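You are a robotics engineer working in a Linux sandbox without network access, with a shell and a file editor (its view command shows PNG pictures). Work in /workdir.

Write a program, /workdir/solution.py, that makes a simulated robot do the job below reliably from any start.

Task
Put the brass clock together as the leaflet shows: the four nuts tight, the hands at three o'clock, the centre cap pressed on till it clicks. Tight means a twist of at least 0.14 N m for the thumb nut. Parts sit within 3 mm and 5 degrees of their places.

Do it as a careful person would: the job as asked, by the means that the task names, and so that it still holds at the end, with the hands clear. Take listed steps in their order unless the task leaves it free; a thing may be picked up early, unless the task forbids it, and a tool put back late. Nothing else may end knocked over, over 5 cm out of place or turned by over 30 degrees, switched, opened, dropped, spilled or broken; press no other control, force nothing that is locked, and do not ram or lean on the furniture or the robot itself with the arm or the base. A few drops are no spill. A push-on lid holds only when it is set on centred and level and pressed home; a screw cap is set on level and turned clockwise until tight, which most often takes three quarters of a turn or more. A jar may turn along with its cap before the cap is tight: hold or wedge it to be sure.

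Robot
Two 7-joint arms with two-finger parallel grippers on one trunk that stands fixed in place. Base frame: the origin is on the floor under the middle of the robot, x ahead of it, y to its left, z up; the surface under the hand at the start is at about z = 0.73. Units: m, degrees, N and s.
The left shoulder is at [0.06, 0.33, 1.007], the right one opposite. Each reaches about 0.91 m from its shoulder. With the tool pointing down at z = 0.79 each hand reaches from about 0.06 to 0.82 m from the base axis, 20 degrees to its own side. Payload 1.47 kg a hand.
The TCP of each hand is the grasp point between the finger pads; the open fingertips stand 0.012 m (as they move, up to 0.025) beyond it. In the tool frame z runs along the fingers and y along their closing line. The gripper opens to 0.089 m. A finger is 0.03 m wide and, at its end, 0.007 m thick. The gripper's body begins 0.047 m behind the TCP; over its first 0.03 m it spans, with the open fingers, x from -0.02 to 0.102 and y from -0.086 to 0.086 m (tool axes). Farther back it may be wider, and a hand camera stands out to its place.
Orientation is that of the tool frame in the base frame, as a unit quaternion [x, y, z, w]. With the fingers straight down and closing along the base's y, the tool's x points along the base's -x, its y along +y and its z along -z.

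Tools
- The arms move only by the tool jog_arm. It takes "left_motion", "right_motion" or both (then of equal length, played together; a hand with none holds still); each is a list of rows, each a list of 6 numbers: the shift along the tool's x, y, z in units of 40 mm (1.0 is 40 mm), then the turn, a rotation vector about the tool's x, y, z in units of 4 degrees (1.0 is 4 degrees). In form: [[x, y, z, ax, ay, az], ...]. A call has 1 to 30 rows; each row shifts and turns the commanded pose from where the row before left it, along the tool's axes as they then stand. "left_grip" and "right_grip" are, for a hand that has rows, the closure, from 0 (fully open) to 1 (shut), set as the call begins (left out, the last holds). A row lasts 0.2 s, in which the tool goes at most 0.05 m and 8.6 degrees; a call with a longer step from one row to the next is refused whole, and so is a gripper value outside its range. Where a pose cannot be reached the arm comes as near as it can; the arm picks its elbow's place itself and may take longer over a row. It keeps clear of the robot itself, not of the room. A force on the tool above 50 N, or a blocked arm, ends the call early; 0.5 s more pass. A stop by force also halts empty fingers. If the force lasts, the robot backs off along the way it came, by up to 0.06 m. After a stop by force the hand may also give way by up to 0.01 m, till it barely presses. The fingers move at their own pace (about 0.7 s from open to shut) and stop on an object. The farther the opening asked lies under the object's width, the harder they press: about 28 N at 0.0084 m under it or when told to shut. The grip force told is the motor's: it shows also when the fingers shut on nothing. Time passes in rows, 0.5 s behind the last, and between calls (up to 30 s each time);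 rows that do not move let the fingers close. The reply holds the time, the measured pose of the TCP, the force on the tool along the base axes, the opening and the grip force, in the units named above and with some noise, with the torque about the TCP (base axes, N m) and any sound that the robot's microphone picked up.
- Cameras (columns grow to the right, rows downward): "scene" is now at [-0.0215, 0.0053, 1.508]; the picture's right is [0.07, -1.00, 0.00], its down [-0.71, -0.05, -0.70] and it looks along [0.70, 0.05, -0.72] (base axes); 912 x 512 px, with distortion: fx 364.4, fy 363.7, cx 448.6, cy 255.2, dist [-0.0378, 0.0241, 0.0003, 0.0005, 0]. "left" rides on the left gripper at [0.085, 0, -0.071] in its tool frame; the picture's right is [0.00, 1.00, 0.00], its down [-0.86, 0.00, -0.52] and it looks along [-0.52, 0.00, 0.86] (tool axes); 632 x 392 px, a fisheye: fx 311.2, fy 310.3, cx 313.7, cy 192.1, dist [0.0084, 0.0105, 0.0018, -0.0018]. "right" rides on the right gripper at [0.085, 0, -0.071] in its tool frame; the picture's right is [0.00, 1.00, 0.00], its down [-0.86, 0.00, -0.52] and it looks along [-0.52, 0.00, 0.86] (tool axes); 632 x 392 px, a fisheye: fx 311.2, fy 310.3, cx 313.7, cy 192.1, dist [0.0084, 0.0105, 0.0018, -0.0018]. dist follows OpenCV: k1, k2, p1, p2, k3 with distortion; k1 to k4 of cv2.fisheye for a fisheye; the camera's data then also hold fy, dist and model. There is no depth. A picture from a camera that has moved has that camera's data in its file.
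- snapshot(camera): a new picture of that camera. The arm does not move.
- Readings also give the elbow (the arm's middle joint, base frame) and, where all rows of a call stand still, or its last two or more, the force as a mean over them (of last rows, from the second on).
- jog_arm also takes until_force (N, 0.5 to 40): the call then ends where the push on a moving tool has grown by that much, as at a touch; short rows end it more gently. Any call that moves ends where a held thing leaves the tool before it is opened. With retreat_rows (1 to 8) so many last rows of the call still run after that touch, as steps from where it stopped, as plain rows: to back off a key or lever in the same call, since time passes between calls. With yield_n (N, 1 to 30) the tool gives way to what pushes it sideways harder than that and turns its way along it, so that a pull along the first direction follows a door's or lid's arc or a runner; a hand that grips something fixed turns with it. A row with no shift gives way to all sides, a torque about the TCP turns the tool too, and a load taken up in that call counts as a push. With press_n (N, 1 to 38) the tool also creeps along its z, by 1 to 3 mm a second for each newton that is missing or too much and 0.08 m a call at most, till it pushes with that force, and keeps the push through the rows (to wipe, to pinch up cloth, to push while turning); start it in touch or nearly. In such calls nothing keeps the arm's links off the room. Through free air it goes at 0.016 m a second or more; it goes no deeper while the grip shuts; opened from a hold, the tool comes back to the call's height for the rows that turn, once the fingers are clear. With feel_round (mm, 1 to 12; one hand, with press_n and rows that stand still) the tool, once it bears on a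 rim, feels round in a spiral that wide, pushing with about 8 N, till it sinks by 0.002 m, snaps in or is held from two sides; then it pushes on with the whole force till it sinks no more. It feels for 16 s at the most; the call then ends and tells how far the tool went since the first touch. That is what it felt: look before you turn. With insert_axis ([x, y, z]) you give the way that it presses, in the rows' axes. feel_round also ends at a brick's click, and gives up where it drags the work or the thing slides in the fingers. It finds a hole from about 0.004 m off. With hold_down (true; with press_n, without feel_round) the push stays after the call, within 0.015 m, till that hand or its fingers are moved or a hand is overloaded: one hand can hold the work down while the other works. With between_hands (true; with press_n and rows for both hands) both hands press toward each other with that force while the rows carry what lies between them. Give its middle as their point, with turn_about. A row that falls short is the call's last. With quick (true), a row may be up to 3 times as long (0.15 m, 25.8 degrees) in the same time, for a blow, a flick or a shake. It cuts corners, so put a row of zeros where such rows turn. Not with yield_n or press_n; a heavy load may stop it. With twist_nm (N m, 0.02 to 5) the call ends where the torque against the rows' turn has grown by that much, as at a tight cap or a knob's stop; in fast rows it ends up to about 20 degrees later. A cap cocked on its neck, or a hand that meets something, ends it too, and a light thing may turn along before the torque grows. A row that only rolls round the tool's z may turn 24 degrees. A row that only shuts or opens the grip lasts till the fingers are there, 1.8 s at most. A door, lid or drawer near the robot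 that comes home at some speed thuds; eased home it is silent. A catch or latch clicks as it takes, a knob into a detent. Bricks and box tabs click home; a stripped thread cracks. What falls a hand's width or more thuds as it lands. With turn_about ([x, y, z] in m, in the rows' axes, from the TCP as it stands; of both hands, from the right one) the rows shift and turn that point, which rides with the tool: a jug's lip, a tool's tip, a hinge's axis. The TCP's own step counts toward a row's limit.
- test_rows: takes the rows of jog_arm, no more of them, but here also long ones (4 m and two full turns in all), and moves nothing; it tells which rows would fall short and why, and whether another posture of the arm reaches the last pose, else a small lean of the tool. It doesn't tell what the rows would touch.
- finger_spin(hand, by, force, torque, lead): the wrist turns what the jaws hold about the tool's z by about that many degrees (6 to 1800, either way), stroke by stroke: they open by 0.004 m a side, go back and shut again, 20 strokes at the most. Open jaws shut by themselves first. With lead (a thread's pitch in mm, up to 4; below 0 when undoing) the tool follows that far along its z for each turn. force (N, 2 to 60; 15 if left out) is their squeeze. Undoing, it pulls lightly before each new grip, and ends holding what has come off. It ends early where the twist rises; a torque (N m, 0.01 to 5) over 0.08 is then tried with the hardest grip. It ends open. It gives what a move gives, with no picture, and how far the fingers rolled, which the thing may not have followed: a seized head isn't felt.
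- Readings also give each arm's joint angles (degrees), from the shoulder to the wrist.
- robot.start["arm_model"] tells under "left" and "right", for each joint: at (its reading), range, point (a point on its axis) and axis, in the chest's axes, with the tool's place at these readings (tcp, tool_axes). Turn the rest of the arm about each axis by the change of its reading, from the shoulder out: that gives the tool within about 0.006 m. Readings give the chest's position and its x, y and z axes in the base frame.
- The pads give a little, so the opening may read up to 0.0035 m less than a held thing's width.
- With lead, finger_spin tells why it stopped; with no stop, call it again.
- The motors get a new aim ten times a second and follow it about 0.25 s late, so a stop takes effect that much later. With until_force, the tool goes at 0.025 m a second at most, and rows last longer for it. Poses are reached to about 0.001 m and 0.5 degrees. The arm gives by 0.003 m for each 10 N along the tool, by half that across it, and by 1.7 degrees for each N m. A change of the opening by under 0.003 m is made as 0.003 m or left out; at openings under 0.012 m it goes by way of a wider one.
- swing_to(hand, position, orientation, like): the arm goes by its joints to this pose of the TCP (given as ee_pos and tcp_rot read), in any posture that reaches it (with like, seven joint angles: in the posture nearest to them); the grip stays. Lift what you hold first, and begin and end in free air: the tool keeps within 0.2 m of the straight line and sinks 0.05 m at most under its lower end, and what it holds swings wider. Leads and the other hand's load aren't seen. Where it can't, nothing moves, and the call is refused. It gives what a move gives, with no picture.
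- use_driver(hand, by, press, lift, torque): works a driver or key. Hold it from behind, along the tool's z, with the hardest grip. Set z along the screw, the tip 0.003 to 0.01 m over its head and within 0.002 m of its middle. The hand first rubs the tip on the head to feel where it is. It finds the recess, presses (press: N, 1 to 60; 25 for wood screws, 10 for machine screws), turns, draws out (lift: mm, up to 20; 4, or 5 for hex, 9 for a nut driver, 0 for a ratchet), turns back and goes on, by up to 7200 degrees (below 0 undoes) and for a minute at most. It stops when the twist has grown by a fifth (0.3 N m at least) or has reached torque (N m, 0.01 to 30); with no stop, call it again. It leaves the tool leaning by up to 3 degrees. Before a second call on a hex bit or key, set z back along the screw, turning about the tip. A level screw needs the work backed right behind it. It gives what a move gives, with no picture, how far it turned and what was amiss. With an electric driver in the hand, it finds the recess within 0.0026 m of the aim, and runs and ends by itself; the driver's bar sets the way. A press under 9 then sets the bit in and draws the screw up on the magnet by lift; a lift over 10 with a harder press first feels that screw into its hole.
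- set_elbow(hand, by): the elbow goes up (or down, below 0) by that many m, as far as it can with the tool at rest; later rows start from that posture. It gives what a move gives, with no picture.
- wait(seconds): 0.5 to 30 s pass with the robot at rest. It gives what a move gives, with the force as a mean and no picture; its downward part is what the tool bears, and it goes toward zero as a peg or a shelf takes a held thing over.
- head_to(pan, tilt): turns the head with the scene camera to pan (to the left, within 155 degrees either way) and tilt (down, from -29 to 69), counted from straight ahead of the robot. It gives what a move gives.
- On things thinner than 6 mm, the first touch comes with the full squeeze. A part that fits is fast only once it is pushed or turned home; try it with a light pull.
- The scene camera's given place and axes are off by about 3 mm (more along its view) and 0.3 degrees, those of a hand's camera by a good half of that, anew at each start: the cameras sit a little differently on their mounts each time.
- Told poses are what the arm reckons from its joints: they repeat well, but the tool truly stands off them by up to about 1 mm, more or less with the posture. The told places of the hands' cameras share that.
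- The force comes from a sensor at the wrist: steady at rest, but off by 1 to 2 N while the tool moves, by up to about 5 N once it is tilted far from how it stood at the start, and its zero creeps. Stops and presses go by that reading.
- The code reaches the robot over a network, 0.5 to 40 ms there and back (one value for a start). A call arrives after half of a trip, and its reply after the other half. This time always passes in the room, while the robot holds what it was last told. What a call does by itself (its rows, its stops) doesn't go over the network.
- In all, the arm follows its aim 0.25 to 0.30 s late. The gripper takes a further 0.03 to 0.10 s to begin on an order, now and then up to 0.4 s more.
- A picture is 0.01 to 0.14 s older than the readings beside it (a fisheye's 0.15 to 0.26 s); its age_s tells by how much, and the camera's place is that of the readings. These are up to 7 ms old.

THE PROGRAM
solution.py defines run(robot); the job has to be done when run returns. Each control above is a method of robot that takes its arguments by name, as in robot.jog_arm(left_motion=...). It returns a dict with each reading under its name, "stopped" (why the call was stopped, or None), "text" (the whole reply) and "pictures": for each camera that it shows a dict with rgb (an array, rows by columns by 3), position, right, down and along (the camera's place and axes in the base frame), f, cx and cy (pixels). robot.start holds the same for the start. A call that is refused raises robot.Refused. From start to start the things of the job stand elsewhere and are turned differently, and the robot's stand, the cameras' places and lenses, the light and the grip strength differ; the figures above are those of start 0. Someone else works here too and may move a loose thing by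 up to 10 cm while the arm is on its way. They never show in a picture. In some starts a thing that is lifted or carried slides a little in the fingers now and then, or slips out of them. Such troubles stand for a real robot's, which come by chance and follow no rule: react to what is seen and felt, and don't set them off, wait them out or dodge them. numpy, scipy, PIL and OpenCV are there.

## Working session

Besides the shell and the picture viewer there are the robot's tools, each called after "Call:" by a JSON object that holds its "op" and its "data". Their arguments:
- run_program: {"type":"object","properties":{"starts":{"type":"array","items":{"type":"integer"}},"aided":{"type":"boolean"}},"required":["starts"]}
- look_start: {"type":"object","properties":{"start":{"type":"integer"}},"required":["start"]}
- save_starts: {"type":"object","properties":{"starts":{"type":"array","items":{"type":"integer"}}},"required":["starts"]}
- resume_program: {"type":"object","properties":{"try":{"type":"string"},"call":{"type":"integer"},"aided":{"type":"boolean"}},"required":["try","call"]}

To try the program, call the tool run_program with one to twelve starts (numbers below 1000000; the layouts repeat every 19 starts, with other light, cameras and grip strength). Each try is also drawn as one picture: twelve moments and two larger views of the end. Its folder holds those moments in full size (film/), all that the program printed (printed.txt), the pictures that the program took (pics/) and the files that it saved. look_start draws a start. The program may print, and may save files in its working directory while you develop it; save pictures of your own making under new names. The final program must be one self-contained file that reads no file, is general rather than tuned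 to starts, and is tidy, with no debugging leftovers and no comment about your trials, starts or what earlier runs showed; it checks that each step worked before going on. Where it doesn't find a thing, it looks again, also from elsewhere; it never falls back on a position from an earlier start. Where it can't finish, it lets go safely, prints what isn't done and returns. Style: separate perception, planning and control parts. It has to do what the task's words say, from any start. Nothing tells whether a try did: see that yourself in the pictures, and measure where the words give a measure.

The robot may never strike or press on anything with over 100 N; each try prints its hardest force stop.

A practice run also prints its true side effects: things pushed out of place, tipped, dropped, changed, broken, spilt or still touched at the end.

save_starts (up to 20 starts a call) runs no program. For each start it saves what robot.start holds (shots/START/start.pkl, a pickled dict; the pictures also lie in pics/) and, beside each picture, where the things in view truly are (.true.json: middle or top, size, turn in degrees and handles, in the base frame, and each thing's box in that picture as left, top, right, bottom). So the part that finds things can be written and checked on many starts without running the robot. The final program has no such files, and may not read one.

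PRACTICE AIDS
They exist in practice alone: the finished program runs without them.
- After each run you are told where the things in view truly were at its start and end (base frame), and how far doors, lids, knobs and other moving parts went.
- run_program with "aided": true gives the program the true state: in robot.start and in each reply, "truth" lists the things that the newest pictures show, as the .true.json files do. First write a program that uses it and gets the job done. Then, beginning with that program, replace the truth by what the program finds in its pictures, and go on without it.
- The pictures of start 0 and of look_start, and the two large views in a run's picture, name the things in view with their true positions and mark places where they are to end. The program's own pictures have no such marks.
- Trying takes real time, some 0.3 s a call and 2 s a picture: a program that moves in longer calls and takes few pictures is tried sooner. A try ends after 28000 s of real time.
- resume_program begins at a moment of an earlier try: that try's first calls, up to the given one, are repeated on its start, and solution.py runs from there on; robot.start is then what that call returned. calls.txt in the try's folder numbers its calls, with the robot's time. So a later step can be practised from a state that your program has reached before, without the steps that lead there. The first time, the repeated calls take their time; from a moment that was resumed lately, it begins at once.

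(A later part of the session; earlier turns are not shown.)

```bash
cd /workdir && cat dev/src/a_geometry.py dev/src/c_kit.py; cat dev/build.py dev/devaid.py dev/x_drop2.py
```

```text
"""Assembles the brass skeleton clock.

Lengths are in mm and angles in degrees, save where the robot is spoken to.
A pose is a 4 x 4 matrix.  The file has these parts: geometry, models of the
kit and the gripper, perception, planning, control, and the job itself.
"""
import re
from collections import Counter
from contextlib import suppress
from copy import copy
from dataclasses import dataclass, field, replace
from functools import cached_property, partial
from itertools import islice, product

import cv2
import numpy as np
from scipy import fft
from scipy.ndimage import minimum_filter
from scipy.optimize import least_squares
from scipy.spatial import cKDTree
from scipy.spatial.transform import Rotation


# =============================================================================
# Geometry
# =============================================================================

UP = np.array([0.0, 0.0, 1.0])


def frame(axes, origin):
    pose = np.eye(4)
    pose[:3, :3], pose[:3, 3] = axes, origin
    return pose


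def turn(vector):
    """The rotation matrix of a rotation vector in degrees."""
    return Rotation.from_rotvec(np.radians(vector)).as_matrix()


def turn_vector(axes):
    return np.degrees(Rotation.from_matrix(axes[:3, :3]).as_rotvec())


def upright(x, y, z, yaw=0.0):
    return frame(turn([0, 0, yaw]), [x, y, z])


def shifted(pose, by):
    return frame(pose[:3, :3], pose[:3, 3] + by)


def at_height(pose, z):
    return shifted(pose, UP * (z - pose[2, 3]))


def nudged(pose, step, about):
    """The pose after a shift and turn (six numbers) in the frame `about`."""
    return about @ frame(turn(step[3:]), step[:3]) @ inverse(about) @ pose


def squared_up(pose):
    """The pose without the skew that rounding leaves in its axes."""
    return frame(Rotation.from_matrix(pose[:3, :3]).as_matrix(), pose[:3, 3])


def inverse(pose):
    return frame(pose[:3, :3].T, -pose[:3, :3].T @ pose[:3, 3])


def apply(pose, points):
    return np.asarray(points, float) @ pose[:3, :3].T + pose[:3, 3]


def yaw_of(pose):
    return float(np.degrees(np.arctan2(pose[1, 0] - pose[0, 1], pose[0, 0] + pose[1, 1])))


def tilt_of(pose):
    return float(np.degrees(np.arccos(np.clip(pose[2, 2], -1, 1))))


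def heading(angle):
    return np.array([np.cos(np.radians(angle)), np.sin(np.radians(angle)), 0.0])


def bearing(vector):
    return float(np.degrees(np.arctan2(vector[1], vector[0])))


def wrap(angle):
    return (angle + 180.0) % 360.0 - 180.0


def norm(vectors):
    return np.linalg.norm(vectors, axis=-1)


def gap(a, b):
    """The level distance between two poses."""
    return float(norm(a[:2, 3] - b[:2, 3]))


# Flat figures, as functions that give the signed distance from their outline.

def disc(x, y, radius):
    return lambda p: np.hypot(p[..., 0] - x, p[..., 1] - y) - radius


def ring(inner, outer):
    return lambda p: np.abs(np.hypot(p[..., 0], p[..., 1]) - (inner + outer) / 2) - (outer - inner) / 2


def oblong(x, y, half_x, half_y, corner=0.0):
    def distance(p):
        q = np.abs(p[..., :2] - [x, y]) - [half_x - corner, half_y - corner]
        return norm(np.maximum(q, 0)) + np.minimum(q.max(-1), 0) - corner
    return distance


def bar(start, end, width):
    start, span = np.array(start, float), np.subtract(end, start)

    def distance(p):
        q = p[..., :2] - start
        return norm(q - np.clip(q @ span / (span @ span), 0, 1)[..., None] * span) - width / 2
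    return distance


def kite(x, back, front, half_width):
    def distance(p):
        return np.max([(side * (p[..., 0] - x) * half_width + (np.abs(p[..., 1]) - half_width) * length)
                       / np.hypot(length, half_width) for side, length in ((-1, back), (1, front))], axis=0)
    return distance


def union(*figures):
    return lambda p: np.min([figure(p) for figure in figures], axis=0)


def cut(figure, *holes):
    return lambda p: np.maximum(figure(p), -union(*holes)(p))


# =============================================================================
# The kit.  The clock's frame: on the back plate's face at the centre pin,
# x toward twelve o'clock.  A part's frame: under its middle.
# =============================================================================

TABLE_Z = 730.0
JAW_ROOM = 7.0                    # by this much the jaws open wider than a part
TRAY_HEIGHT, BACK_HEIGHT, STAND_HEIGHT = 14.0, 16.0, 18.0

BARREL_PIN, MEDIUM_PIN, ESCAPE_PIN, ANCHOR_PIN = (-30.9, 17.55), (12.4, -29.9), (33.6, -9.6), (42.9, 22.0)
WHEEL_PINS = (BARREL_PIN, MEDIUM_PIN, ESCAPE_PIN, ANCHOR_PIN)
STUDS = ((62.0, 58.0), (62.0, -58.0), (-62.0, 58.0), (-62.0, -58.0))
DIAL_FEET = ((44.6, 4.0), (-15.2, 41.6), (-15.2, -41.4))
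PIN_TIP, STUD_TIP, CENTRE_SHOULDER, CENTRE_TIP = 48.0, 56.0, 82.0, 90.0
THREAD_LENGTH, THREAD_PITCH = 6.4, 1.0

BACK_PLATE = Shape(
    Slab(union(oblong(0, 0, 75, 70, 10), disc(72.5, 0, 17)), 95, -6, 0, "top", 4.0),
    *(round_mark(radius, 0, *pin, kind=GOLD_LINE)
      for radius, pin in ((29.7, BARREL_PIN), (26.7, (0, 0)), (23.8, MEDIUM_PIN), (17.2, ESCAPE_PIN))),
    Rod(2.75, 0, CENTRE_SHOULDER, show="sides"), Rod(1.4, CENTRE_SHOULDER, CENTRE_TIP),
    *(Rod(2.05, 0, PIN_TIP - 3, *pin, show="sides") for pin in WHEEL_PINS),
    *(solid for stud in STUDS for solid in (Rod(2.65, 0, 47, *stud, show="sides"), Rod(2.9, 47, 53, *stud, show=""),
                                            Rod(2.1, 53, STUD_TIP, *stud, show="top"))))


def arbor(bore, *solids, bare_from):
    """A wheel on its steel tube."""
    return Shape(Rod(4.55, 0, bare_from, show=""), Rod(4.55, bare_from, 44.9), round_mark(bore, 44.9), *solids)


def numerals(z):
    """The dial's hour ticks and the strokes of its numerals."""
    letters = {"I": [(0, 0)], "V": [(-2, 0), (2, 0)], "X": [(-2, 2), (2, -2)]}
    lines = []
    for hour, word in enumerate("XII I II III IIII V VI VII VIII IX X XI".split()):
        widths = np.array([2.45 if letter == "I" else 4.5 for letter in word])
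        middles = np.cumsum(widths) - widths / 2 - widths.sum() / 2
        strokes = [stroke([50.2, 0, z], [52.6, 0, z], 2)]
        strokes += [stroke([48.1, -middle - top, z], [38.6, -middle - foot, z], 4)
                    for letter, middle in zip(word, middles) for top, foot in letters[letter]]
        lines.append(Edges.joined(strokes).placed(upright(0, 0, 0, -30 * hour)))
    return Drawing(Edges.joined(lines))


def clock_hand(blade, length):
    return Shape(Rod(6.65, 0, 7.5, show="top"), round_mark(3.2, 7.5), Slab(blade, length + 3, 0.4, 1.8, spacing=1.5))


BARREL = arbor(2.3, Rod(29.3, 3.8, 6.5, show="outline"), Rod(24.25, 6.5, 18.8, show="top"), bare_from=18.8)
LARGE_WHEEL = arbor(3.1, Slab(ring(21.5, 26.4), 30, 23, 24.8), Rod(7, 22, 25, show=""),
                    Rod(5.8, 3, 8, show=""), bare_from=25)
MEDIUM_WHEEL = arbor(2.3, Slab(ring(18.55, 23.4), 30, 28.8, 31), Rod(7, 28.5, 31.4, show=""),
                     Rod(6.3, 21.5, 27, show=""), bare_from=31.4)
ESCAPE_WHEEL = arbor(2.3, Slab(ring(11.8, 17.15), 22, 8.8, 12), Rod(6, 28, 33, show=""), bare_from=33)
ANCHOR = arbor(2.3, Slab(union(disc(0, 0, 6.2), disc(-12, 0, 5.75),
                               *(bar((3.2, 0), (11, 14.45 * side), 4.3) for side in (-1, 1)),
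                               *(bar((11, 14.45 * side), (21.6, 19.4 * side), 4.3) for side in (-1, 1))),
                         30, 9.2, 12.2, spacing=1.5), bare_from=12.2)
HOUR_WHEEL = Shape(Rod(15.3, 3.7, 5.4, show="outline"), Rod(6.05, 0, 15.7), round_mark(3.15, 15.7))
PILLAR = Shape(Rod(7.85, 0, 4, show="outline"), Rod(5.6, 4, 42.5, show=""), Rod(7.1, 18, 28, show="sides"),
               Rod(8, 42.5, 45.9, show="top"), round_mark(3.1, 45.9))
NUT = Shape(Rod(6, 0, 3, show=""), Rod(10.25, 3, 12.7, show="top foot"), round_mark(3.1, 12.7))
HOUR_HAND = clock_hand(union(bar((0, 0), (25, 0), 2.5), kite(27.2, 5, 9.8, 4.8)), 38)
MINUTE_HAND = clock_hand(bar((0, 0), (48.4, 0), 2.1), 50)
CAP = Shape(Rod(6.9, 0, 11, show="top foot sides"))
CAP_HEIGHT = 13.0

FRONT_PLATE = Shape(
    Slab(cut(union(ring(38.7, 49.9), disc(0, 0, 11.05), disc(76, 0, 11.9), bar((45, 0), (76, 0), 9.5),
                   *(union(disc(x, y, 10.9), bar((0, 0), (x, y), 11.05), bar((0, 0), (x / 2, y / 2), 11.9))
                     for x, y in STUDS),
                   *(disc(*pin, 8.6) for pin in WHEEL_PINS), disc(26, -24, 10)),
             disc(0, 0, 3.4), *(disc(*stud, 3.2) for stud in STUDS), *(disc(*pin, 2.65) for pin in WHEEL_PINS),
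             *(disc(*foot, 2.2) for foot in DIAL_FEET)),
         95, 0.3, 3),
    Rod(6.3, 3, 8, -16, -15, show=""))
DIAL = Shape(Slab(ring(34.8, 54.3), 60, 15.9, 17.5), numerals(17.5), *(Rod(2.5, 0, 15.9, *foot, show="") for foot in DIAL_FEET))

WHEEL_SLOTS = ((-48.5, 87), (-48.5, 0.3), (44, 90), (44, -5), (44, -90), (-48.5, -79.5))
PILLAR_SLOTS = tuple((28, 112.5 - 45 * i) for i in range(4))
NUT_SLOTS = tuple((-30, 112.5 - 45 * i) for i in range(4))
HAND_SLOTS = ((-6.5, -71), (-6.5, -112))


def tray(half_x, half_y, pegs):
    return Shape(Slab(oblong(0, 0, half_x, half_y), half_y + 5, -TRAY_HEIGHT, 0, "top", 5.0),
                 *(Rod(2, 0, 11, *peg, show="") for peg in pegs))


WHEEL_TRAY = tray(85, 125, WHEEL_SLOTS)
FITTINGS_TRAY = tray(55, 135, PILLAR_SLOTS + HAND_SLOTS)
STAND = Shape(Slab(oblong(0, 0, 55, 60), 65, -STAND_HEIGHT, -8, "", 5.0))


@dataclass
class Grip:
    """Where the jaws may take a part, in its frame."""
    width: float
    height: float                 # of the middle of the band that is held
    depth: float                  # of the fingers' lowest corner under that
    spots: tuple = tuple((0.0, 0.0, yaw) for yaw in range(-180, 180, 15))
    leans: tuple = (0, 6, 12, 18, 24, 30)
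    deeper: tuple = ()            # more depth for the first of the leans


@dataclass(eq=False)
class Thing:
    """Something on the bench.  It rides on its carrier: a tray, the clock, an arm, or None for the table."""
    name: str
    shape: Shape
    carrier: object = None
    place: np.ndarray = None      # its pose in the carrier's frame
    keyed: bool = False           # whether its turn about the upright matters
    grip: Grip = None
    seat: np.ndarray = None       # its pose in the finished clock
    gates: tuple = ()             # heights over the seat at which it meets a pin's end or a hole
    handle: Grip = None           # where it is led, to turn it on its pin
    base: float = 0.0             # the height of its frame when it stands on the table
    core: float = 0.0             # how far round its middle it hides the table
    fallen: bool = False          # whether it has fallen over and is yet to be stood up
    origin: tuple = None          # the carrier and place that it was last taken from
    girth: float = 0.0            # its width where the jaws then took it
    clarity: float = 0.0          # the support with which it was then seen in them
    misses: list = field(default_factory=list)      # where it has since been sought in vain

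    @property
    def pose(self):
        return self.place if self.carrier is None else self.carrier.pose @ self.place

    @property
    def release_opening(self):
        """How wide the jaws open to leave it; a fallen part may have been taken under its wheel."""
        return (2 * self.shape.radius if self.fallen else self.grip.width) + JAW_ROOM

    def is_held_by(self, opening):
        """Whether jaws that stand this wide can be holding it."""
        return 0.7 * self.girth < opening < self.girth + 4

    def put(self, pose, carrier=None):
        self.carrier, self.place = carrier, squared_up(pose if carrier is None else inverse(carrier.pose) @ pose)


class Bench:
    """What is known of the things on the table."""

    def __init__(self):
        def loose(name, shape, base=0.0, **more):
            return Thing(name, shape, None, upright(0, 0, TABLE_Z + base), base=base, **more)

        def wheel(name, shape, slot, pin, band, gates=(PIN_TIP,)):
            return Thing(name, shape, self.wheel_tray, upright(*slot, 0), False, Grip(9, *band), upright(*pin, 0), gates)

        def hand(name, shape, slot, height, yaw, blade):
            return Thing(name, shape, self.fittings_tray, upright(*slot, 0), True, Grip(14, 5, 3.2, ((0, 0, 0), (0, 0, 180))),
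                         upright(0, 0, height, yaw), on_centre(height), Grip(blade, 1.1, 1.6, ((33, 0, 0), (33, 0, 180)), (0,)))

        def on_centre(height):
            return CENTRE_TIP - height, CENTRE_SHOULDER - height

        self.wheel_tray = loose("wheel tray", WHEEL_TRAY, TRAY_HEIGHT, keyed=True, core=70)
        self.fittings_tray = loose("fittings tray", FITTINGS_TRAY, TRAY_HEIGHT, keyed=True, core=45)
        self.trays = [self.wheel_tray, self.fittings_tray]
        self.stand = loose("stand", STAND, STAND_HEIGHT, keyed=True)
        self.clock = loose("back plate", BACK_PLATE, BACK_HEIGHT, keyed=True, grip=Grip(5, 70, 12), core=42)
        self.anchor = Thing("anchor", ANCHOR, self.wheel_tray, upright(*WHEEL_SLOTS[0], 0, -90), True, Grip(9, 35, 10),
                            upright(*ANCHOR_PIN, 0, bearing(np.subtract(ESCAPE_PIN, ANCHOR_PIN))), (PIN_TIP,),
                            Grip(9, 40, 5, leans=(0, 12)))
        self.wheels = [self.anchor,
                       wheel("escape wheel", ESCAPE_WHEEL, WHEEL_SLOTS[1], ESCAPE_PIN, (40, 5)),
                       wheel("barrel", BARREL, WHEEL_SLOTS[2], BARREL_PIN, (34, 11)),
                       wheel("large wheel", LARGE_WHEEL, WHEEL_SLOTS[3], (0, 0), (36, 8.5), on_centre(0)),
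                       wheel("medium wheel", MEDIUM_WHEEL, WHEEL_SLOTS[4], MEDIUM_PIN, (39.5, 6))]
        self.pillars = [Thing(f"pillar {i + 1}", PILLAR, self.fittings_tray, upright(*PILLAR_SLOTS[i], 0), False,
                              Grip(15.4, 38, 14), upright(*stud, 0), (STUD_TIP, 49)) for i, stud in enumerate(STUDS)]
        spoke = bearing(STUDS[0])
        self.front = Thing("front plate", FRONT_PLATE, None, self.stand.pose, True,
                           Grip(11.6, 1.5, 4.5, ((*16.8 * heading(spoke)[:2], spoke),), (25, 29, 33)),
                           upright(0, 0, 46), (*on_centre(46), STUD_TIP - 46, 6, PIN_TIP - 46))
        self.nuts = [Thing(f"nut {i + 1}", NUT, self.fittings_tray, upright(*NUT_SLOTS[i], 0), False, Grip(22, 8.3, 4),
                           upright(*stud, 49), (THREAD_LENGTH + 2, THREAD_LENGTH)) for i, stud in enumerate(STUDS)]
        rim = tuple((*43.2 * heading(at)[:2], at + side) for at in range(0, 360, 15) for side in (-90, 90))
        self.dial = loose("dial", DIAL, keyed=True, grip=Grip(21.4, 16.7, 4.5, rim, (0, 6, 12, 24, 30, 36), (0, 2.5, 5.2)),
                          seat=upright(0, 0, 44.5), gates=(4.5,))
        self.hour_wheel = Thing("hour wheel", HOUR_WHEEL, self.wheel_tray, upright(*WHEEL_SLOTS[5], 0), False,
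                                Grip(12, 11.5, 4.8), upright(0, 0, 49), on_centre(49))
        self.hands = [hand("hour hand", HOUR_HAND, HAND_SLOTS[0], 65, -90, 9.7),
                      hand("minute hand", MINUTE_HAND, HAND_SLOTS[1], 73, 0, 2.1)]
        self.cap = loose("cap", CAP, grip=Grip(14, 6.5, 4), seat=upright(0, 0, 81), gates=on_centre(81)[:1])
        self.parts = [*self.wheels, *self.pillars, self.front, *self.nuts, self.dial, self.hour_wheel,
                      *self.hands, self.cap]
        self.things = [*self.trays, self.clock, self.stand, *self.parts]
        self.tops = [*self.trays, self.clock]
        self.may_topple = [*self.wheels, *self.pillars, self.hour_wheel, *self.hands]
        self.table = None

    def seat_of(self, part):
        return self.clock.pose @ part.seat

    def riders(self, carrier):
        return [thing for thing in self.things if thing.carrier is carrier]

    def level_at(self, points, inset=0.0):
        """The height of the table under the points, or of the tray or back plate whose rim is more than `inset` away."""
        return np.max([TABLE_Z + top.base * (top.shape.solids[0].figure(apply(inverse(top.pose), points)) < -inset)
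                       for top in self.tops], axis=0)

    def depth_of(self, shape, pose):
        """How far a shape at that pose would reach into the level under it."""
        cloud = apply(pose, shape.cloud)
        return float(np.max(self.level_at(cloud, 3.0) - cloud[:, 2]))

    def fitted(self, but=()):
        """(shape, pose) of the parts on the clock."""
        return [(part.shape, part.pose) for part in self.riders(self.clock) if part not in but]

    def surroundings(self, thing):
        """(shape, pose) of the things that may hide a piece of this one."""
        return self.near(thing.pose[:3, 3], thing.shape.radius + 40, but=[thing, thing.carrier, self.stand])

    def near(self, point, radius, but=()):
        """(shape, pose) of the things that come within the radius of the point, seen from above."""
        return [(thing.shape, thing.pose) for thing in self.things
                if thing not in but and norm(thing.pose[:2, 3] - point[:2]) < radius + thing.shape.radius]


# -----------------------------------------------------------------------------
# The gripper, in the tool's frame
# -----------------------------------------------------------------------------

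FULL_OPENING = 88.9
PAD_WIDTH = 30.0


def fingertip(opening):
    """How far the fingertips stand beyond the TCP."""
    return float(np.interp(opening, [0, 10, 16, 22, 31, 44.5, 65, 89], [24.5, 25.4, 25.4, 25.2, 24.9, 23.9, 20.3, 12.5]))


def gripper_boxes(opening):
    """Boxes, as rows of lowest and highest corner, that hold the gripper."""
    inner, tip = opening / 2, fingertip(opening)
    finger = [[[-15, inner, tip - 40], [15, inner + 7, tip]],
              [[-8, inner + 7, tip - 40], [8, inner + 13, tip - 9]],
              [[-14, inner + 3, tip - 54], [14, inner + 20, tip - 38]],
              [[-14, min(inner + 4, 22), -47], [14, inner + 20, tip - 54]],
              [[-8, inner + 20, tip - 62], [8, inner + 34, tip - 46]],
              [[-8, inner + 20, -78], [8, min(inner + 54, 87), tip - 55]]]
    mirrored = [[[x0, -y1, z0], [x1, -y0, z1]] for (x0, y0, z0), (x1, y1, z1) in finger]
    body = [[[-22, -54, -75], [26, 54, -46]], [[-58, -54, -200], [36, 54, -72]], [[-60, -60, -330], [60, 60, -200]]]
    camera = [[[60, -25, -120], [103, 25, -50]]]
    return np.array(finger + mirrored + body + camera, float)


def overhang(tool):
    """How far the gripper reaches below the TCP."""
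    return -float((gripper_boxes(16) * tool[2, :3]).min(1).sum(1).min())


def clearance(tool, opening, points):
    """The least distance, up to 8, from the gripper to the points."""
    (low, high), local = gripper_boxes(opening).swapaxes(0, 1), apply(inverse(tool), points)
    local = local[np.all((local > low.min(0) - 8) & (local < high.max(0) + 8), axis=1), None]
    return float(norm(np.maximum(np.maximum(low - local, local - high), 0)).min(initial=8))


"""python dev/build.py [final] [until=STEP] [from=RUN:STEP] [off=dict] [extra=file]"""
import sys, glob, base64, zlib, pickle, re
A=dict(a.split('=',1) if '=' in a else (a,1) for a in sys.argv[1:])
src=''.join(open(f).read() for f in sorted(glob.glob('/workdir/dev/src/*.py')))
if 'final' in A:
    src=''.join(l for l in src.splitlines(True) if not l.rstrip().endswith('#dev'))
else:
    state=''
    if 'from' in A:
        run,step=A['from'].split(':'); d=glob.glob('/workdir/runs/%s*'%run)[0] if '_' not in run else '/workdir/runs/'+run
        raw=open(d+'/state_%s.pkl'%step.replace(' ','_'),'rb').read(); state=base64.b64encode(zlib.compress(raw)).decode()
        print('resume: try',d.split('/')[-1],'call',pickle.loads(raw)['dev']['calls'])
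    src+='\n\n'+open('/workdir/dev/devaid.py').read()+'DEV_UNTIL = %r\nDEV_STATE = %r\n'%(A.get('until'),state)
    src+='DEV_SKIP = %r\n'%A.get('skip','').split(',')
    if 'extra' in A: src+=open(A['extra']).read()
open('/workdir/solution.py','w').write(src); compile(src,'solution.py','exec')
# ---- development aids (not in the final program) ----
import pickle, base64, time as _time
np.set_printoptions(suppress=True, linewidth=200, precision=2)
DEV = {"calls": 0, "done": [], "views": 0, "t": 0.0}
class DevStop(Exception): pass
class DevRobot:
    def __init__(self, robot):
        self._r = robot; self.start = robot.start; self.Refused = robot.Refused
        if DEV_STATE:
            fake = dict(position=[0, 0, 0], right=[1, 0, 0], down=[0, 1, 0], along=[0, 0, 1])
            self.start = dict(robot.wait(seconds=0.5), pictures={"left": fake, "right": fake})
    def __getattr__(self, name):
        def call(**kw):
            DEV["calls"] += 1
            r = getattr(self._r, name)(**kw)
            DEV["t"] = r.get("time_s", DEV["t"])
            if r.get("truth"): DEV["truth"] = r["truth"]
            log = open("log.txt", "a"); log.write("%d %s %s\n   %s\n" % (DEV["calls"], name, {k: (len(v) if k.endswith("motion") else v) for k, v in kw.items()}, _brief(r["text"]))); log.close()
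            for word in ("heard",):
                if word in r["text"]: note("  SOUND", [l for l in r["text"].split("\n") if word in l][0][:120])
            return r
        return call
def _brief(text):
    return " | ".join(l for l in text.split("\n") if not any(w in l for w in ("elbow:", "chest", "head pan", "truth", "allow a turn")))[:1500]
def _fmt(a):
    if isinstance(a, Fit): return "%s s%.2f n%d" % (_fmt(a.pose), a.support, a.count)
    if isinstance(a, np.ndarray) and a.shape == (4, 4): return "(%.2f %.2f %.2f yaw %.2f%s)" % (*a[:3, 3], yaw_of(a), " tilt %.1f" % tilt_of(a) if tilt_of(a) > 0.05 else "")
    if isinstance(a, np.ndarray): return "[" + " ".join("%.2f" % x for x in a.ravel()) + "]"
    if isinstance(a, float): return "%.2f" % a
    return str(a)
def note(*a):
    with open("notes.txt", "a") as f: f.write("c%d v%d " % (DEV["calls"], DEV["views"] - 1) + " ".join(_fmt(x) for x in a) + "\n")
def _things(maker):
    return {t.name: (getattr(t.carrier, "name", None) or getattr(t.carrier, "side", None), t.place) for t in maker.bench.things}
def dev_view(arm, picture, view):
    meta = {k: v for k, v in picture.items() if k != "rgb"}
    maker = DEV["maker"]
    pickle.dump({"meta": meta, "call": DEV["calls"], "side": arm.side, "tool": view.tool, "mount": arm.mount, "fix": view.fix, "opening": view.opening,
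                 "things": _things(maker), "poses": {t.name: t.pose for t in maker.bench.things}, "truth": DEV.get("truth"), "png": cv2.imencode(".png", picture["rgb"])[1]}, open("v%03d.pkl" % DEV["views"], "wb"))
    DEV["views"] += 1
def _key(name): return re.sub(r"^(put on the|screw on) ", "", name).replace(" ", "_")
def dev_steps(maker, steps):
    def wrapped(name, step):
        def call():
            step(); dev_done(maker, name)
        return call
    steps = [(n, wrapped(n, s)) for n, s in steps if n not in DEV["done"] and _key(n) not in DEV_SKIP]
    names = [_key(n) for n, _ in steps]
    return steps[:names.index(DEV_UNTIL) + 1] if DEV_UNTIL in names else steps
def dev_done(maker, name):
    DEV["done"].append(name)
    note("== done", name, "t=%.0f" % DEV["t"])
    state = {"dev": {k: DEV[k] for k in ("calls", "done", "views")}, "things": _things(maker), "seats": {t.name: t.seat for t in maker.bench.things}, "table": maker.bench.table.maps if maker.bench.table else None,
             "arms": {s: {k: v for k, v in vars(a).items() if k not in ("robot", "reply")} for s, a in maker.rig.arms.items()}}
    pickle.dump(state, open("state_%s.pkl" % _key(name), "wb"))
def dev_restore(maker):
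    DEV["maker"] = maker
    attempt = maker.attempt
    def guarded(step):
        try: return attempt(step)
        except Exception:
            import traceback; note("CRASH", traceback.format_exc()); raise
    maker.attempt = guarded
    if not DEV_STATE: return
    import zlib
    state = pickle.loads(zlib.decompress(base64.b64decode(DEV_STATE)))
    DEV.update(state["dev"]); DEV["calls"] += 1
    named = {t.name: t for t in maker.bench.things}; named.update(maker.rig.arms); named[None] = None
    for n, (c, p) in state["things"].items(): named[n].carrier, named[n].place = named[c], squared_up(p)
    if state["table"]: maker.bench.table = TableTop.__new__(TableTop); maker.bench.table.maps = state["table"]
    for s, v in state["arms"].items(): vars(maker.rig.arms[s]).update(v)
    for n, p in state.get("seats", {}).items(): named[n].seat = p

DROP_RATE = RATE
_lift, _dropped = Handler.lift, set()
def _dropping_lift(self, arm):
    _lift(self, arm)
    part = self.rig.held_by(arm)
    if part is None or part.name in _dropped or not re.search(PATTERN, part.name): return
    _dropped.add(part.name)
    rng = np.random.default_rng([int(abs(x) * 10) for x in part.pose[:2, 3]])
    if rng.uniform() > DROP_RATE: return
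    off = rng.uniform(1.0, 3.5) * heading(rng.uniform(0, 360))
    arm.move(nudged(arm.aim, [*off, *rng.normal(0, 1.5, 2), 0], part.pose))
    arm.set_jaws(part.grip.width + 10)
    arm.set_jaws(0)
    arm.rest(1.0)
    self.rig.look(arm)
    note("DROP", part.name, off, [(np.round(1000 * np.array(t["centre"])).tolist(), t["tilt"]) for t in DEV.get("truth") or [] if part.name in t["name"]])
    raise Setback("dropped for the test")
Handler.lift = _dropping_lift
_attempt = Clockmaker.attempt
def _going_on(self, step):
    if not _attempt(self, step):
        note("GAVE UP")
        _attempt(self, self.clear_away)
    return True
Clockmaker.attempt = _going_on
```

```bash
cd /workdir && cat /tmp/show.py; ls runs/025_start29 | grep -v pkl; grep -n -i "refus\|swing" runs/025_start29/calls.txt | head -60; grep -n "SETBACK\|SWUNG\|GAVE" runs/025_start29/notes.txt | cut -c1-220 | head -60
```

```text
import sys,re
run,a,b,skip=sys.argv[1],int(sys.argv[2]),int(sys.argv[3]),sys.argv[4]
n=0
for l in open('/workdir/runs/%s/log.txt'%run):
    if l[0]!=' ':
        n=int(l.split()[0])
        if a<=n<=b: print(l.strip()[:110],end=' ')
    elif a<=n<=b:
        ps=[p.strip() for p in l.split('|')]
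        print('::',' | '.join(re.sub(r'^(left|right)_','',p) for p in ps if not p.startswith(skip) and not any(w in p for w in ('time_s','torque:','gripper_force','mean force','tcp_rot')))[:420])
calls.txt
film
film.png
log.txt
notes.txt
pics
printed.txt
solution.py
1:1 3.6 s swing_to
2:2 7.2 s swing_to
10:10 18.2 s swing_to
15:15 37.3 s swing_to
27:27 59.4 s swing_to
48:48 96.9 s swing_to
69:69 127.8 s swing_to
81:81 147.3 s swing_to
112:112 186.2 s swing_to
117:117 192.9 s swing_to
142:142 248.4 s swing_to
147:147 255.2 s swing_to
172:172 311.9 s swing_to
177:177 318.7 s swing_to
202:202 409.0 s swing_to
207:207 415.8 s swing_to
227:227 475.3 s swing_to
232:232 482.2 s swing_to
282:282 632.5 s swing_to
287:287 639.7 s swing_to
299:299 667.9 s swing_to
305:305 699.0 s swing_to
393:393 841.8 s swing_to
398:398 848.8 s swing_to
404:404 865.3 s swing_to
452:452 977.1 s swing_to
457:457 984.1 s swing_to
469:469 1010.7 s swing_to
475:475 1039.0 s swing_to
821:821 1557.8 s swing_to
846:846 1587.8 s swing_to
854:854 1600.4 s swing_to
880:880 1690.0 s swing_to
888:888 1707.1 s swing_to
912:912 1757.5 s swing_to
920:920 1768.7 s swing_to
929:929 1788.7 s swing_to
970:970 1890.8 s swing_to
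978:978 1902.3 s swing_to
987:987 1921.2 s swing_to
1030:1030 2022.1 s swing_to
1038:1038 2033.1 s swing_to
1085:1085 2137.0 s swing_to
1087:1087 2139.0 s swing_to
1112:1112 2168.4 s swing_to
1120:1120 2179.4 s swing_to
1129:1129 2198.0 s swing_to
1150:1150 2283.8 s swing_to
1174:1174 2333.7 s swing_to
1182:1182 2344.4 s swing_to
1191:1191 2363.6 s swing_to
1282:1282 2536.8 s swing_to
1290:1290 2547.7 s swing_to
1299:1299 2565.9 s swing_to
1319:1319 2625.7 s swing_to
1322:1322 2635.4 s swing_to
1376:1376 2729.2 s swing_to
1378:1378 2731.1 s swing_to
29:c100 v15 SETBACK dropped for the test
34:c132 v24 SETBACK the anchor is not where it was
38:c162 v32 SETBACK the anchor is not where it was
42:c192 v40 SETBACK the anchor is not where it was
44:c213 v44 SETBACK it found no way there; nothing moved
46:c218 v45 SETBACK the anchor is not where it was
55:c273 v57 SETBACK the anchor is not where it was
57:c300 v63   SWUNG left [27.90 -30.80 -44.90 145.50 -45.80 27.70 33.10]
59:c306 v64   SWUNG left [-37.90 19.20 27.50 88.80 -9.10 74.20 -63.20]
82:c382 v77 SETBACK dropped for the test
85:c405 v82   SWUNG left [-20.10 42.20 32.90 56.00 -21.60 87.10 -59.90]
93:c443 v90 SETBACK the escape wheel is not where it was
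95:c470 v96   SWUNG left [29.00 -37.60 -40.90 150.10 -48.20 31.20 34.50]
97:c476 v97   SWUNG left [-41.90 12.70 35.70 98.20 -7.70 71.60 -64.00]
103:c501 v102 SETBACK it found no way there; nothing moved
105:c506 v102 SETBACK it found no way there; nothing moved
107:c511 v102 SETBACK it found no way there; nothing moved
109:c516 v102 SETBACK it found no way there; nothing moved
111:c521 v102 SETBACK it found no way there; nothing moved
113:c526 v102 SETBACK it found no way there; nothing moved
115:c531 v102 SETBACK it found no way there; nothing moved
117:c536 v102 SETBACK it found no way there; nothing moved
118:c536 v102 GAVE UP
120:c541 v102 SETBACK it found no way there; nothing moved
122:c548 v102 SETBACK it found no way there; nothing moved
124:c555 v102 SETBACK it found no way there; nothing moved
126:c562 v102 SETBACK it found no way there; nothing moved
128:c569 v102 SETBACK it found no way there; nothing moved
130:c576 v102 SETBACK it found no way there; nothing moved
132:c583 v102 SETBACK it found no way there; nothing moved
134:c590 v102 SETBACK it found no way there; nothing moved
136:c597 v102 SETBACK it found no way there; nothing moved
138:c604 v102 SETBACK it found no way there; nothing moved
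139:c607 v102 SETBACK it found no way there; nothing moved
140:c609 v102 SETBACK no arm can carry the barrel
141:c611 v102 SETBACK no arm can carry the barrel
142:c613 v102 SETBACK no arm can carry the barrel
143:c615 v102 SETBACK no arm can carry the barrel
144:c617 v102 SETBACK no arm can carry the barrel
145:c619 v102 SETBACK no arm can carry the barrel
146:c621 v102 SETBACK no arm can carry the barrel
147:c623 v102 SETBACK no arm can carry the barrel
148:c625 v102 SETBACK no arm can carry the barrel
149:c625 v102 GAVE UP
151:c630 v102 SETBACK it found no way there; nothing moved
153:c637 v102 SETBACK it found no way there; nothing moved
155:c644 v102 SETBACK it found no way there; nothing moved
157:c651 v102 SETBACK it found no way there; nothing moved
159:c658 v102 SETBACK it found no way there; nothing moved
161:c665 v102 SETBACK it found no way there; nothing moved
163:c672 v102 SETBACK it found no way there; nothing moved
165:c679 v102 SETBACK it found no way there; nothing moved
167:c686 v102 SETBACK it found no way there; nothing moved
169:c693 v102 SETBACK it found no way there; nothing moved
170:c696 v102 SETBACK it found no way there; nothing moved
171:c698 v102 SETBACK no arm can carry the large wheel
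172:c700 v102 SETBACK no arm can carry the large wheel
173:c702 v102 SETBACK no arm can carry the large wheel
174:c704 v102 SETBACK no arm can carry the large wheel
175:c706 v102 SETBACK no arm can carry the large wheel
```

```bash
cd /workdir && cat dev/kin.py; cat dev/lib.py; cat /tmp/j1.py
```

```text
import numpy as np, pickle
from scipy.spatial.transform import Rotation as Rot
from scipy.optimize import least_squares
class Arm:
    def __init__(s,start,hand):
        m=start['arm_model'][hand]; s.at=np.array(m['at']); s.rng=np.array(m['range']); 
        s.pt=np.array(m['point'])+start['chest position']; s.ax=np.array(m['axis']); s.ax/=np.linalg.norm(s.ax,axis=1)[:,None]
        s.tcp=np.array(m['tcp'])+start['chest position']; s.R0=np.array(m['tool_axes']).T
    def fk(s,q,pts=False):
        R=np.eye(3); t=np.zeros(3); P=[]
        for i in range(7):
            P.append(R@s.pt[i]+t)
            Ri=Rot.from_rotvec(s.ax[i]*np.radians(q[i]-s.at[i])).as_matrix()
            t=R@(s.pt[i]-Ri@s.pt[i])+t; R=R@Ri
        if pts: return R@s.tcp+t,R@s.R0,np.array(P)
        return R@s.tcp+t,R@s.R0
    def ik(s,p,R,q0=None):
        q0=s.at if q0 is None else np.array(q0)
        def f(q):
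            a,B=s.fk(q); return np.r_[(a-p)*1000,Rot.from_matrix(B@R.T).as_rotvec()*200,(q-q0)*1e-3]
        r=least_squares(f,np.clip(q0,s.rng[:,0]+1.1,s.rng[:,1]-1.1),bounds=(s.rng[:,0]+1,s.rng[:,1]-1))
        return r.x,np.linalg.norm(r.fun[:3]),np.linalg.norm(r.fun[3:6])/200*57.3
DOWN=np.diag([-1.,1,-1])
def Rz(a): return Rot.from_euler('z',a,degrees=True).as_matrix()
def Ry(a): return Rot.from_euler('y',a,degrees=True).as_matrix()
def Rx(a): return Rot.from_euler('x',a,degrees=True).as_matrix()
if __name__=='__main__':
    st=pickle.load(open('/workdir/shots/0/start.pkl','rb'))
    for h,sg in (('left',1),('right',-1)):
        a=Arm(st,h)
        for z in (0.74,0.79,0.85,0.9,0.95):
          out=[]
          for tilt in (0,10,20,30,45,60):
            az=-22*sg
            R=Rz(az)@Ry(-tilt)@DOWN
            d=np.array([np.cos(np.radians(az)),np.sin(np.radians(az)),0])
            lo,hi=0.5,1.0
            for _ in range(10):
                m=(lo+hi)/2; p=np.array([0.06,0.33*sg,z])+d*m
                q,e,er=a.ik(p,R)
                if e<0.3 and er<0.2: lo=m; qq=q
                else: hi=m
            out.append(round(lo,3))
          print(h,z,out,np.round(qq))
"""dev helper: loads the source modules into one namespace, plus drawing aids"""
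import glob, pickle, json, sys
import numpy as np, cv2
np.set_printoptions(suppress=True,linewidth=200,precision=2,threshold=200)
for _f in sorted(glob.glob('/workdir/dev/src/*.py')):
    exec(compile(open(_f).read(),_f,'exec'),globals())
def pk(run,name): return pickle.load(open(glob.glob('/workdir/runs/%03d_*'%run)[0]+'/'+name+'.pkl','rb'))
def save(name,im): cv2.imwrite(name,im[:,:,::-1])
def gam(im,g=0.6): return (255*(im/255.)**g).astype(np.uint8)
def grid(ims,n):
    h=max(i.shape[0] for i in ims); w=max(i.shape[1] for i in ims)
    W=np.zeros((h*((len(ims)+n-1)//n),w*n,3),np.uint8)
    for i,im in enumerate(ims):
        if im.ndim==2: im=np.dstack([im]*3)
        W[(i//n)*h:(i//n)*h+im.shape[0],(i%n)*w:(i%n)*w+im.shape[1]]=im
    return W
def zoom(v,P,half=50,k=4,pts=(),g=0.75,label=None):
    """crop of view v around world point P with overlays [(uv,colour)]"""
    u=np.round(v.project(np.array(P,float))).astype(int)
    im=cv2.copyMakeBorder(v.rgb,400,400,400,400,cv2.BORDER_CONSTANT)[u[1]+400-half:u[1]+400+half,u[0]+400-half:u[0]+400+half]
    im=gam(cv2.resize(im,None,fx=k,fy=k,interpolation=cv2.INTER_CUBIC),g)
    for uv,col in pts:
        for q in (uv-u+half+0.5)*k-0.5: cv2.circle(im,(int(q[0]*16),int(q[1]*16)),16,col,-1,cv2.LINE_AA,4)
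    if label: cv2.putText(im,label,(3,14),0,0.45,(255,255,255),1,cv2.LINE_AA)
    return im
def overlay(v,shape,T,half=50,k=4,others=(),P=None,label=None):
    e=visible_edges(v,shape,T,others); m=match_edges(v,e,1.5); good=m.found&(np.abs(m.offset)<0.8); uv=v.project(e.points)
    return zoom(v,apply(T,shape.cloud.mean(0)) if P is None else P,half,k,[(uv[good],(0,255,0)),(uv[~good],(255,0,0))],label=label)
def top(v,T,z,half,res=0.15):
    a=np.arange(half,-half,-res); A,B=np.meshgrid(a,a,indexing='ij')
    uv=v.project(apply(T,np.stack([A,B,np.full_like(A,z)],-1))).astype(np.float32)
    return cv2.remap(v.rgb,uv[...,0],uv[...,1],cv2.INTER_CUBIC)
CAL9=frame(turn(np.degrees([0.00118664,0.00325112,-0.00099745])),[-0.509,-0.410,0.312])
def v3(name,fix=None):
    d=pk(3,name); c=d['pic']; s=d['read']
    h=min(('left','right'),key=lambda h:np.linalg.norm(np.array(c['position'])-s[h+'_ee_pos']))
    return mkview(c,(CAL9 if h=='left' else np.eye(4)) if fix is None else fix)
def mkview(c,fix=np.eye(4)): return View(c,told_pose(c)@inverse(MOUNT0),MOUNT0,fix,89.)
MOUNT0=frame(turn([0,-31.15,0])@np.array([[0,-1.,0],[1,0,0],[0,0,1]]),[85,0,-70.5])
def pstr(T): return '(%.2f %.2f %.2f yaw %.2f tilt %.2f)'%(*T[:3,3],yaw_of(T),tilt_of(T))
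def tune(make,p0,groups,sig=0.35,free=(3,3,0.3,0,0,0),psig=1.5,reaches=(3,2,1.5,1.5)):
    """fits shape parameters; groups=[(views,pose,others)], each view may shift by sig mm"""
    from scipy.spatial import cKDTree
    names=list(p0); x=np.array([p0[k] for k in names],float); x0=x.copy()
    obs=[(g,v,(G[2] if len(G)>2 else ())) for g,G in enumerate(groups) for v in G[0]]
    n=len(x); N=n+6*len(groups)+3*len(obs); y=np.zeros(N); y[:n]=x
    S=np.r_[np.full(n,psig),np.tile(np.maximum(free,1e-3),len(groups)),np.full(3*len(obs),max(sig,1e-3))]
    def pose(y,i):
        g=obs[i][0]; T=groups[g][1]; o=n+6*len(groups)+3*i
        return shifted(nudged(T,y[n+6*g:n+6*g+6],T),y[o:o+3])
    for reach in reaches:
        sh=make(**dict(zip(names,y[:n]))); alts=[make(**dict(zip(names,y[:n]+0.15*e))) for e in np.eye(n)]
        H=np.diag(1/S**2); b=-(y-np.r_[x0,np.zeros(N-n)])/S**2; sup=[]
        for i,(g,v,oth) in enumerate(obs):
            T=pose(y,i); e=visible_edges(v,sh,T,oth); m=match_edges(v,e,reach); w=edge_weights(m,reach)/0.7**2; J=np.zeros((len(w),N)); own=apply(inverse(T),e.points)
            if not len(w): continue
            for k,a in enumerate(alts):
                ea=a.edges(apply(inverse(T),v.eye)); d,j=cKDTree(ea.points).query(own); dv=ea.points[j]-own; dv-=ea.along[j]*np.sum(dv*ea.along[j],1)[:,None]
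                J[:,k]=np.where(norm(dv)<0.4,np.sum((v.project(apply(T,own+dv))-m.pixels)*m.normal,1)/0.15,0)
            for k in list(range(n+6*g,n+6*g+6))+list(range(n+6*len(groups)+3*i,n+6*len(groups)+3*i+3)):
                y2=y.copy(); y2[k]+=0.01; J[:,k]=np.sum((v.project(apply(pose(y2,i),own))-m.pixels)*m.normal,1)/0.01
            H+=J.T@(w[:,None]*J); b+=J.T@(w*m.offset); sup.append(np.mean(m.found&(abs(m.offset)<0.9)))
        y=y+np.linalg.solve(H,b)
    sd=np.sqrt(np.diag(np.linalg.inv(H)))
    print(' '.join('%s=%.2f(%.2f)'%(k,a,s) for k,a,s in zip(names,y,sd)),'| support %.2f'%np.mean(sup))
    return dict(zip(names,y[:n])),make(**dict(zip(names,y[:n]))),[pose(y,i) for i in range(len(obs))]
def note(*a): pass
def rv(run,i):
    d=pk(run,'v%03d'%i); pic=dict(d['meta']); pic['rgb']=cv2.imdecode(d['png'],1)
    v=View(pic,d['tool'],d['mount'],d['fix'],d['opening']); v.d=d; v.poses=d['poses']; return v
def bench_of(v):
    b=Bench(); named={t.name:t for t in b.things}
    class A: pose=v.tool
    named.update({'left':A,'right':A,None:None})
    for n,(c,p) in v.d['things'].items(): named[n].carrier,named[n].place=named[c],p
    b.named=named
    return b
def rv(run,i):
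    d=pickle.load(open(glob.glob('/workdir/runs/'+('%03d_*'%run if isinstance(run,int) else '%03d_start%d'%run))[0]+'/v%03d.pkl'%i,'rb')); pic=dict(d['meta']); pic['rgb']=cv2.imdecode(d['png'],1)
    v=View(pic,d['tool'],d['mount'],d['fix'],d['opening']); v.d=d; v.poses=d['poses']; v.pic=pic; return v
def nviews(run): return len(glob.glob('/workdir/runs/%03d_start%d/v*.pkl'%run))
def raw(run,i): return pickle.load(open('/workdir/runs/%03d_start%d/v%03d.pkl'%(*run,i),'rb'))
def lab(im,t):
    im=im.copy(); cv2.putText(im,t,(3,14),0,0.45,(255,255,255),1,cv2.LINE_AA); return im
def tr(v,word): return [(t['name'],[round(1000*c) for c in t['centre']],t['yaw'],t['tilt']) for t in (v.d if hasattr(v,'d') else v)['truth'] or [] if word in t['name']]
import re
def events(run,word):
    out=[]
    for l in open('/workdir/runs/%03d_start%d/notes.txt'%run):
        m=re.match(r'c(\d+) v(-?\d+) +(.*)',l)
        if m and m.group(3).startswith(word): out.append((int(m.group(2)),m.group(3)))
    return out
CAL=pickle.load(open('/workdir/dev/cal19.pkl','rb'))
def rvc(run,i):
    v=rv(run,i)
    if run[0]==19: v.fix=CAL[run[1],v.d['side']]
    return v
import re,glob,numpy as np
np.set_printoptions(suppress=True,linewidth=200,precision=0)
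for side in ('left','right'):
    J=[]
    for f in glob.glob('/workdir/runs/022_*/log.txt'):
        L=open(f).read().split('\n')[8:]
        j=[eval(m.group(1)) for l in L for m in [re.search(side+r'_joint angles: (\[.*?\])',l)] if m]
        J+=j; j=np.array(j); print(side,f[-17:-8],j.min(0),j.max(0))
    J=np.array(J); print(side,np.percentile(J,[0,1,50,99,100],axis=0))
```

```bash
cd /workdir && sed -n 490,503p runs/025_start29/calls.txt; python /tmp/show.py 025_start29 486 506 right | cut -c1-420; python /tmp/show.py 025_start29 1066 1076 left | cut -c1-420
```

```text
490 1072.2 s jog_arm
491 1073.1 s jog_arm
492 1076.5 s jog_arm
493 1077.4 s jog_arm
494 1078.4 s wait
495 1078.4 s snapshot
496 1080.5 s jog_arm
497 1082.6 s jog_arm
498 1087.1 s jog_arm
499 1089.1 s jog_arm
500 1090.1 s wait
501 1091.1 s wait
502 1093.1 s jog_arm
503 1095.0 s jog_arm
486 jog_arm {'left_motion': 13, 'left_grip': 0.5613048368953881} :: ee_pos: [0.547, 0.3352, 0.8807] | force: [0.2, -0.7, -0.7] | grip_width: 0.0392 | joint angles: [-94.0, -33.6, 101.5, 129.7, -3.3, 37.4, 84.3]
487 wait {'seconds': 0.5} :: ee_pos: [0.5469, 0.3351, 0.8807] | force: [0.1, -0.9, -0.5] | grip_width: 0.0392 | joint angles: [-94.0, -33.6, 101.5, 129.7, -3.3, 37.4, 84.3]
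488 snapshot {'camera': 'left'} :: taken
489 jog_arm {'left_motion': 5, 'left_grip': 0.7862767154105736} :: ee_pos: [0.5791, 0.4237, 0.8806] | force: [0.2, -1.1, -0.5] | grip_width: 0.0192 | joint angles: [-112.7, -33.4, 108.2, 125.7, -4.1, 31.8, 76.7]
490 jog_arm {'left_motion': 13} :: ee_pos: [0.5788, 0.4232, 0.8116] | force: [0.3, -0.6, -0.4] | grip_width: 0.0192 | joint angles: [-121.0, -40.6, 118.6, 126.8, 1.4, 23.5, 77.6]
491 jog_arm {'left_motion': 2} :: ee_pos: [0.5785, 0.4241, 0.8071] | force: [0.1, -1.2, -0.3] | grip_width: 0.0192 | joint angles: [-121.6, -41.1, 119.2, 126.8, 1.7, 22.9, 77.6]
492 jog_arm {'left_motion': 2} :: ee_pos: [0.5784, 0.424, 0.8022] | force: [0.3, -1.0, -0.5] | grip_width: 0.0192 | joint angles: [-122.0, -41.6, 119.9, 126.8, 2.1, 22.3, 77.7]
493 jog_arm {'until_force': 3.0, 'left_motion': 14} :: ee_pos: [0.5783, 0.4237, 0.7743] | force: [0.1, -1.1, -0.4] | grip_width: 0.0192 | joint angles: [-125.0, -44.9, 123.7, 126.4, 4.0, 19.3, 78.2]
494 jog_arm {'left_motion': 1, 'left_grip': 1.0} :: ee_pos: [0.5784, 0.4237, 0.7743] | force: [0.3, -1.1, -0.5] | grip_width: 0.0096 | joint angles: [-125.0, -44.9, 123.7, 126.4, 4.0, 19.3, 78.2]
495 wait {'seconds': 0.5} :: ee_pos: [0.5784, 0.4237, 0.7743] | force: [0.3, -1.0, -0.5] | grip_width: 0.0096 | joint angles: [-125.0, -44.9, 123.7, 126.4, 4.0, 19.3, 78.2]
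496 snapshot {'camera': 'left'} :: taken
497 jog_arm {'left_motion': 7} :: ee_pos: [0.5781, 0.4239, 0.8045] | force: [0.2, -0.9, -0.7] | grip_width: 0.0096 | joint angles: [-121.4, -41.7, 119.2, 127.0, 2.9, 22.6, 76.9]
498 jog_arm {'left_motion': 8} :: ee_pos: [0.5792, 0.4235, 0.8985] | force: [0.2, -1.0, -0.7] | grip_width: 0.0096 | joint angles: [-110.5, -31.9, 105.5, 124.8, -4.5, 34.4, 76.1]
499 jog_arm {'left_motion': 20} :: ee_pos: [0.6227, 0.5036, 0.8952] | force: [-0.5, -0.8, -0.8] | grip_width: 0.0096 | joint angles: [-163.6, -41.4, 132.4, 82.4, 29.0, 76.4, -18.2]
500 jog_arm {'left_motion': 7} :: ee_pos: [0.6228, 0.5037, 1.003] | force: [0.0, -0.7, -0.8] | grip_width: 0.0096 | joint angles: [-166.7, -38.3, 130.5, 68.0, 26.3, 91.9, -15.6]
502 wait {'seconds': 0.5} :: ee_pos: [0.6229, 0.5035, 1.0029] | force: [-0.1, -1.0, -0.9] | grip_width: 0.0096 | joint angles: [-166.7, -38.3, 130.6, 68.0, 26.3, 91.9, -15.7]
503 wait {'seconds': 0.5} :: ee_pos: [0.623, 0.5035, 1.003] | force: [-0.2, -1.0, -0.9] | grip_width: 0.0096 | joint angles: [-166.7, -38.3, 130.6, 68.0, 26.3, 91.9, -15.7]
504 jog_arm {'left_motion': 7} :: ee_pos: [0.6233, 0.5032, 0.8942] | force: [-0.1, -0.7, -0.7] | grip_width: 0.0096 | joint angles: [-160.7, -44.1, 127.1, 81.9, 33.2, 77.9, -20.4]
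505 jog_arm {'left_motion': 7} :: ee_pos: [0.6236, 0.5027, 1.0025] | force: [-0.2, -1.0, -0.8] | grip_width: 0.0096 | joint angles: [-164.1, -40.5, 125.2, 67.7, 30.0, 93.0, -17.4]
1066 jog_arm {'right_motion': 1, 'right_grip': 1.0} :: ee_pos: [0.709, -0.3938, 0.7623] | force: [-0.3, -0.4, -0.7] | grip_width: 0.012 | joint angles: [23.9, 63.6, -37.8, 66.3, 10.7, 64.9, -77.5]
1067 wait {'seconds': 0.5} :: ee_pos: [0.7089, -0.3938, 0.7623] | force: [-0.5, -0.4, -0.3] | grip_width: 0.012 | joint angles: [23.9, 63.6, -37.8, 66.3, 10.7, 64.9, -77.5]
1068 snapshot {'camera': 'right'} :: taken
1069 jog_arm {'right_motion': 7} :: ee_pos: [0.7092, -0.3934, 0.792] | force: [-0.5, -0.5, -0.9] | grip_width: 0.012 | joint angles: [24.1, 60.8, -38.2, 66.1, 9.6, 67.5, -78.0]
1070 jog_arm {'right_motion': 8} :: ee_pos: [0.7096, -0.394, 0.8845] | force: [-0.4, 0.0, -1.0] | grip_width: 0.012 | joint angles: [23.3, 54.5, -38.9, 60.9, 6.6, 77.6, -79.7]
1071 jog_arm {'right_motion': 30} :: ee_pos: [0.6462, -0.4502, 0.8813] | force: [-0.5, -1.2, -0.3] | grip_width: 0.012 | joint angles: [11.8, 17.9, -26.1, 126.1, 147.7, 31.3, -152.1]
1072 jog_arm {'right_motion': 2} :: ee_pos: [0.6452, -0.4498, 0.8801] | force: [-0.7, -1.3, -0.3] | grip_width: 0.012 | joint angles: [12.2, 18.0, -26.5, 126.8, 150.2, 32.4, -153.9]
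1073 jog_arm {'right_motion': 8} :: ee_pos: [0.6459, -0.4497, 1.0016] | force: [-0.5, -1.9, -0.3] | grip_width: 0.012 | joint angles: [13.5, 3.8, -24.4, 122.5, 133.7, 14.9, -139.3]
1075 wait {'seconds': 0.5} :: ee_pos: [0.6458, -0.45, 1.0014] | force: [-0.6, -1.8, -0.3] | grip_width: 0.012 | joint angles: [13.5, 3.8, -24.4, 122.5, 133.7, 15.0, -139.4]
1076 wait {'seconds': 0.5} :: ee_pos: [0.6459, -0.4499, 1.0014] | force: [-0.5, -1.5, -0.4] | grip_width: 0.012 | joint angles: [13.5, 3.8, -24.4, 122.5, 133.7, 15.0, -139.4]
```

```bash
cd /workdir && cat > solution.py <<'EOF'
import numpy as np
def run(robot):
    r = robot.wait(seconds=0.5)
    side = "left" if abs(r["left_joint angles"][0]) > 110 else "right"
    usual = np.array([0, 0, 0, 100, 0, 45, 0.])
    pos, rot = r[side + "_ee_pos"], r[side + "_tcp_rot"]
    def show(tag, r): print(tag, r[side + "_joint angles"], r[side + "_ee_pos"], r[side + "_elbow"], r["time_s"], r["stopped"])
    show("start", r)
    for k in range(8):
        j = np.array(r[side + "_joint angles"])
        d = usual - j
        like = j + d * min(1, 45 / np.abs(d).max())
        try:
            r = robot.swing_to(hand=side, position=pos, orientation=rot, like=like.tolist()); show("swing", r)
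        except robot.Refused as e:
            print("refused", e)
            break
    for k in range(2):
        r = robot.set_elbow(hand=side, by=0.3); show("elbow", r); print(r["text"].split("\n")[-2:])
EOF
```

```text
(no output)
```

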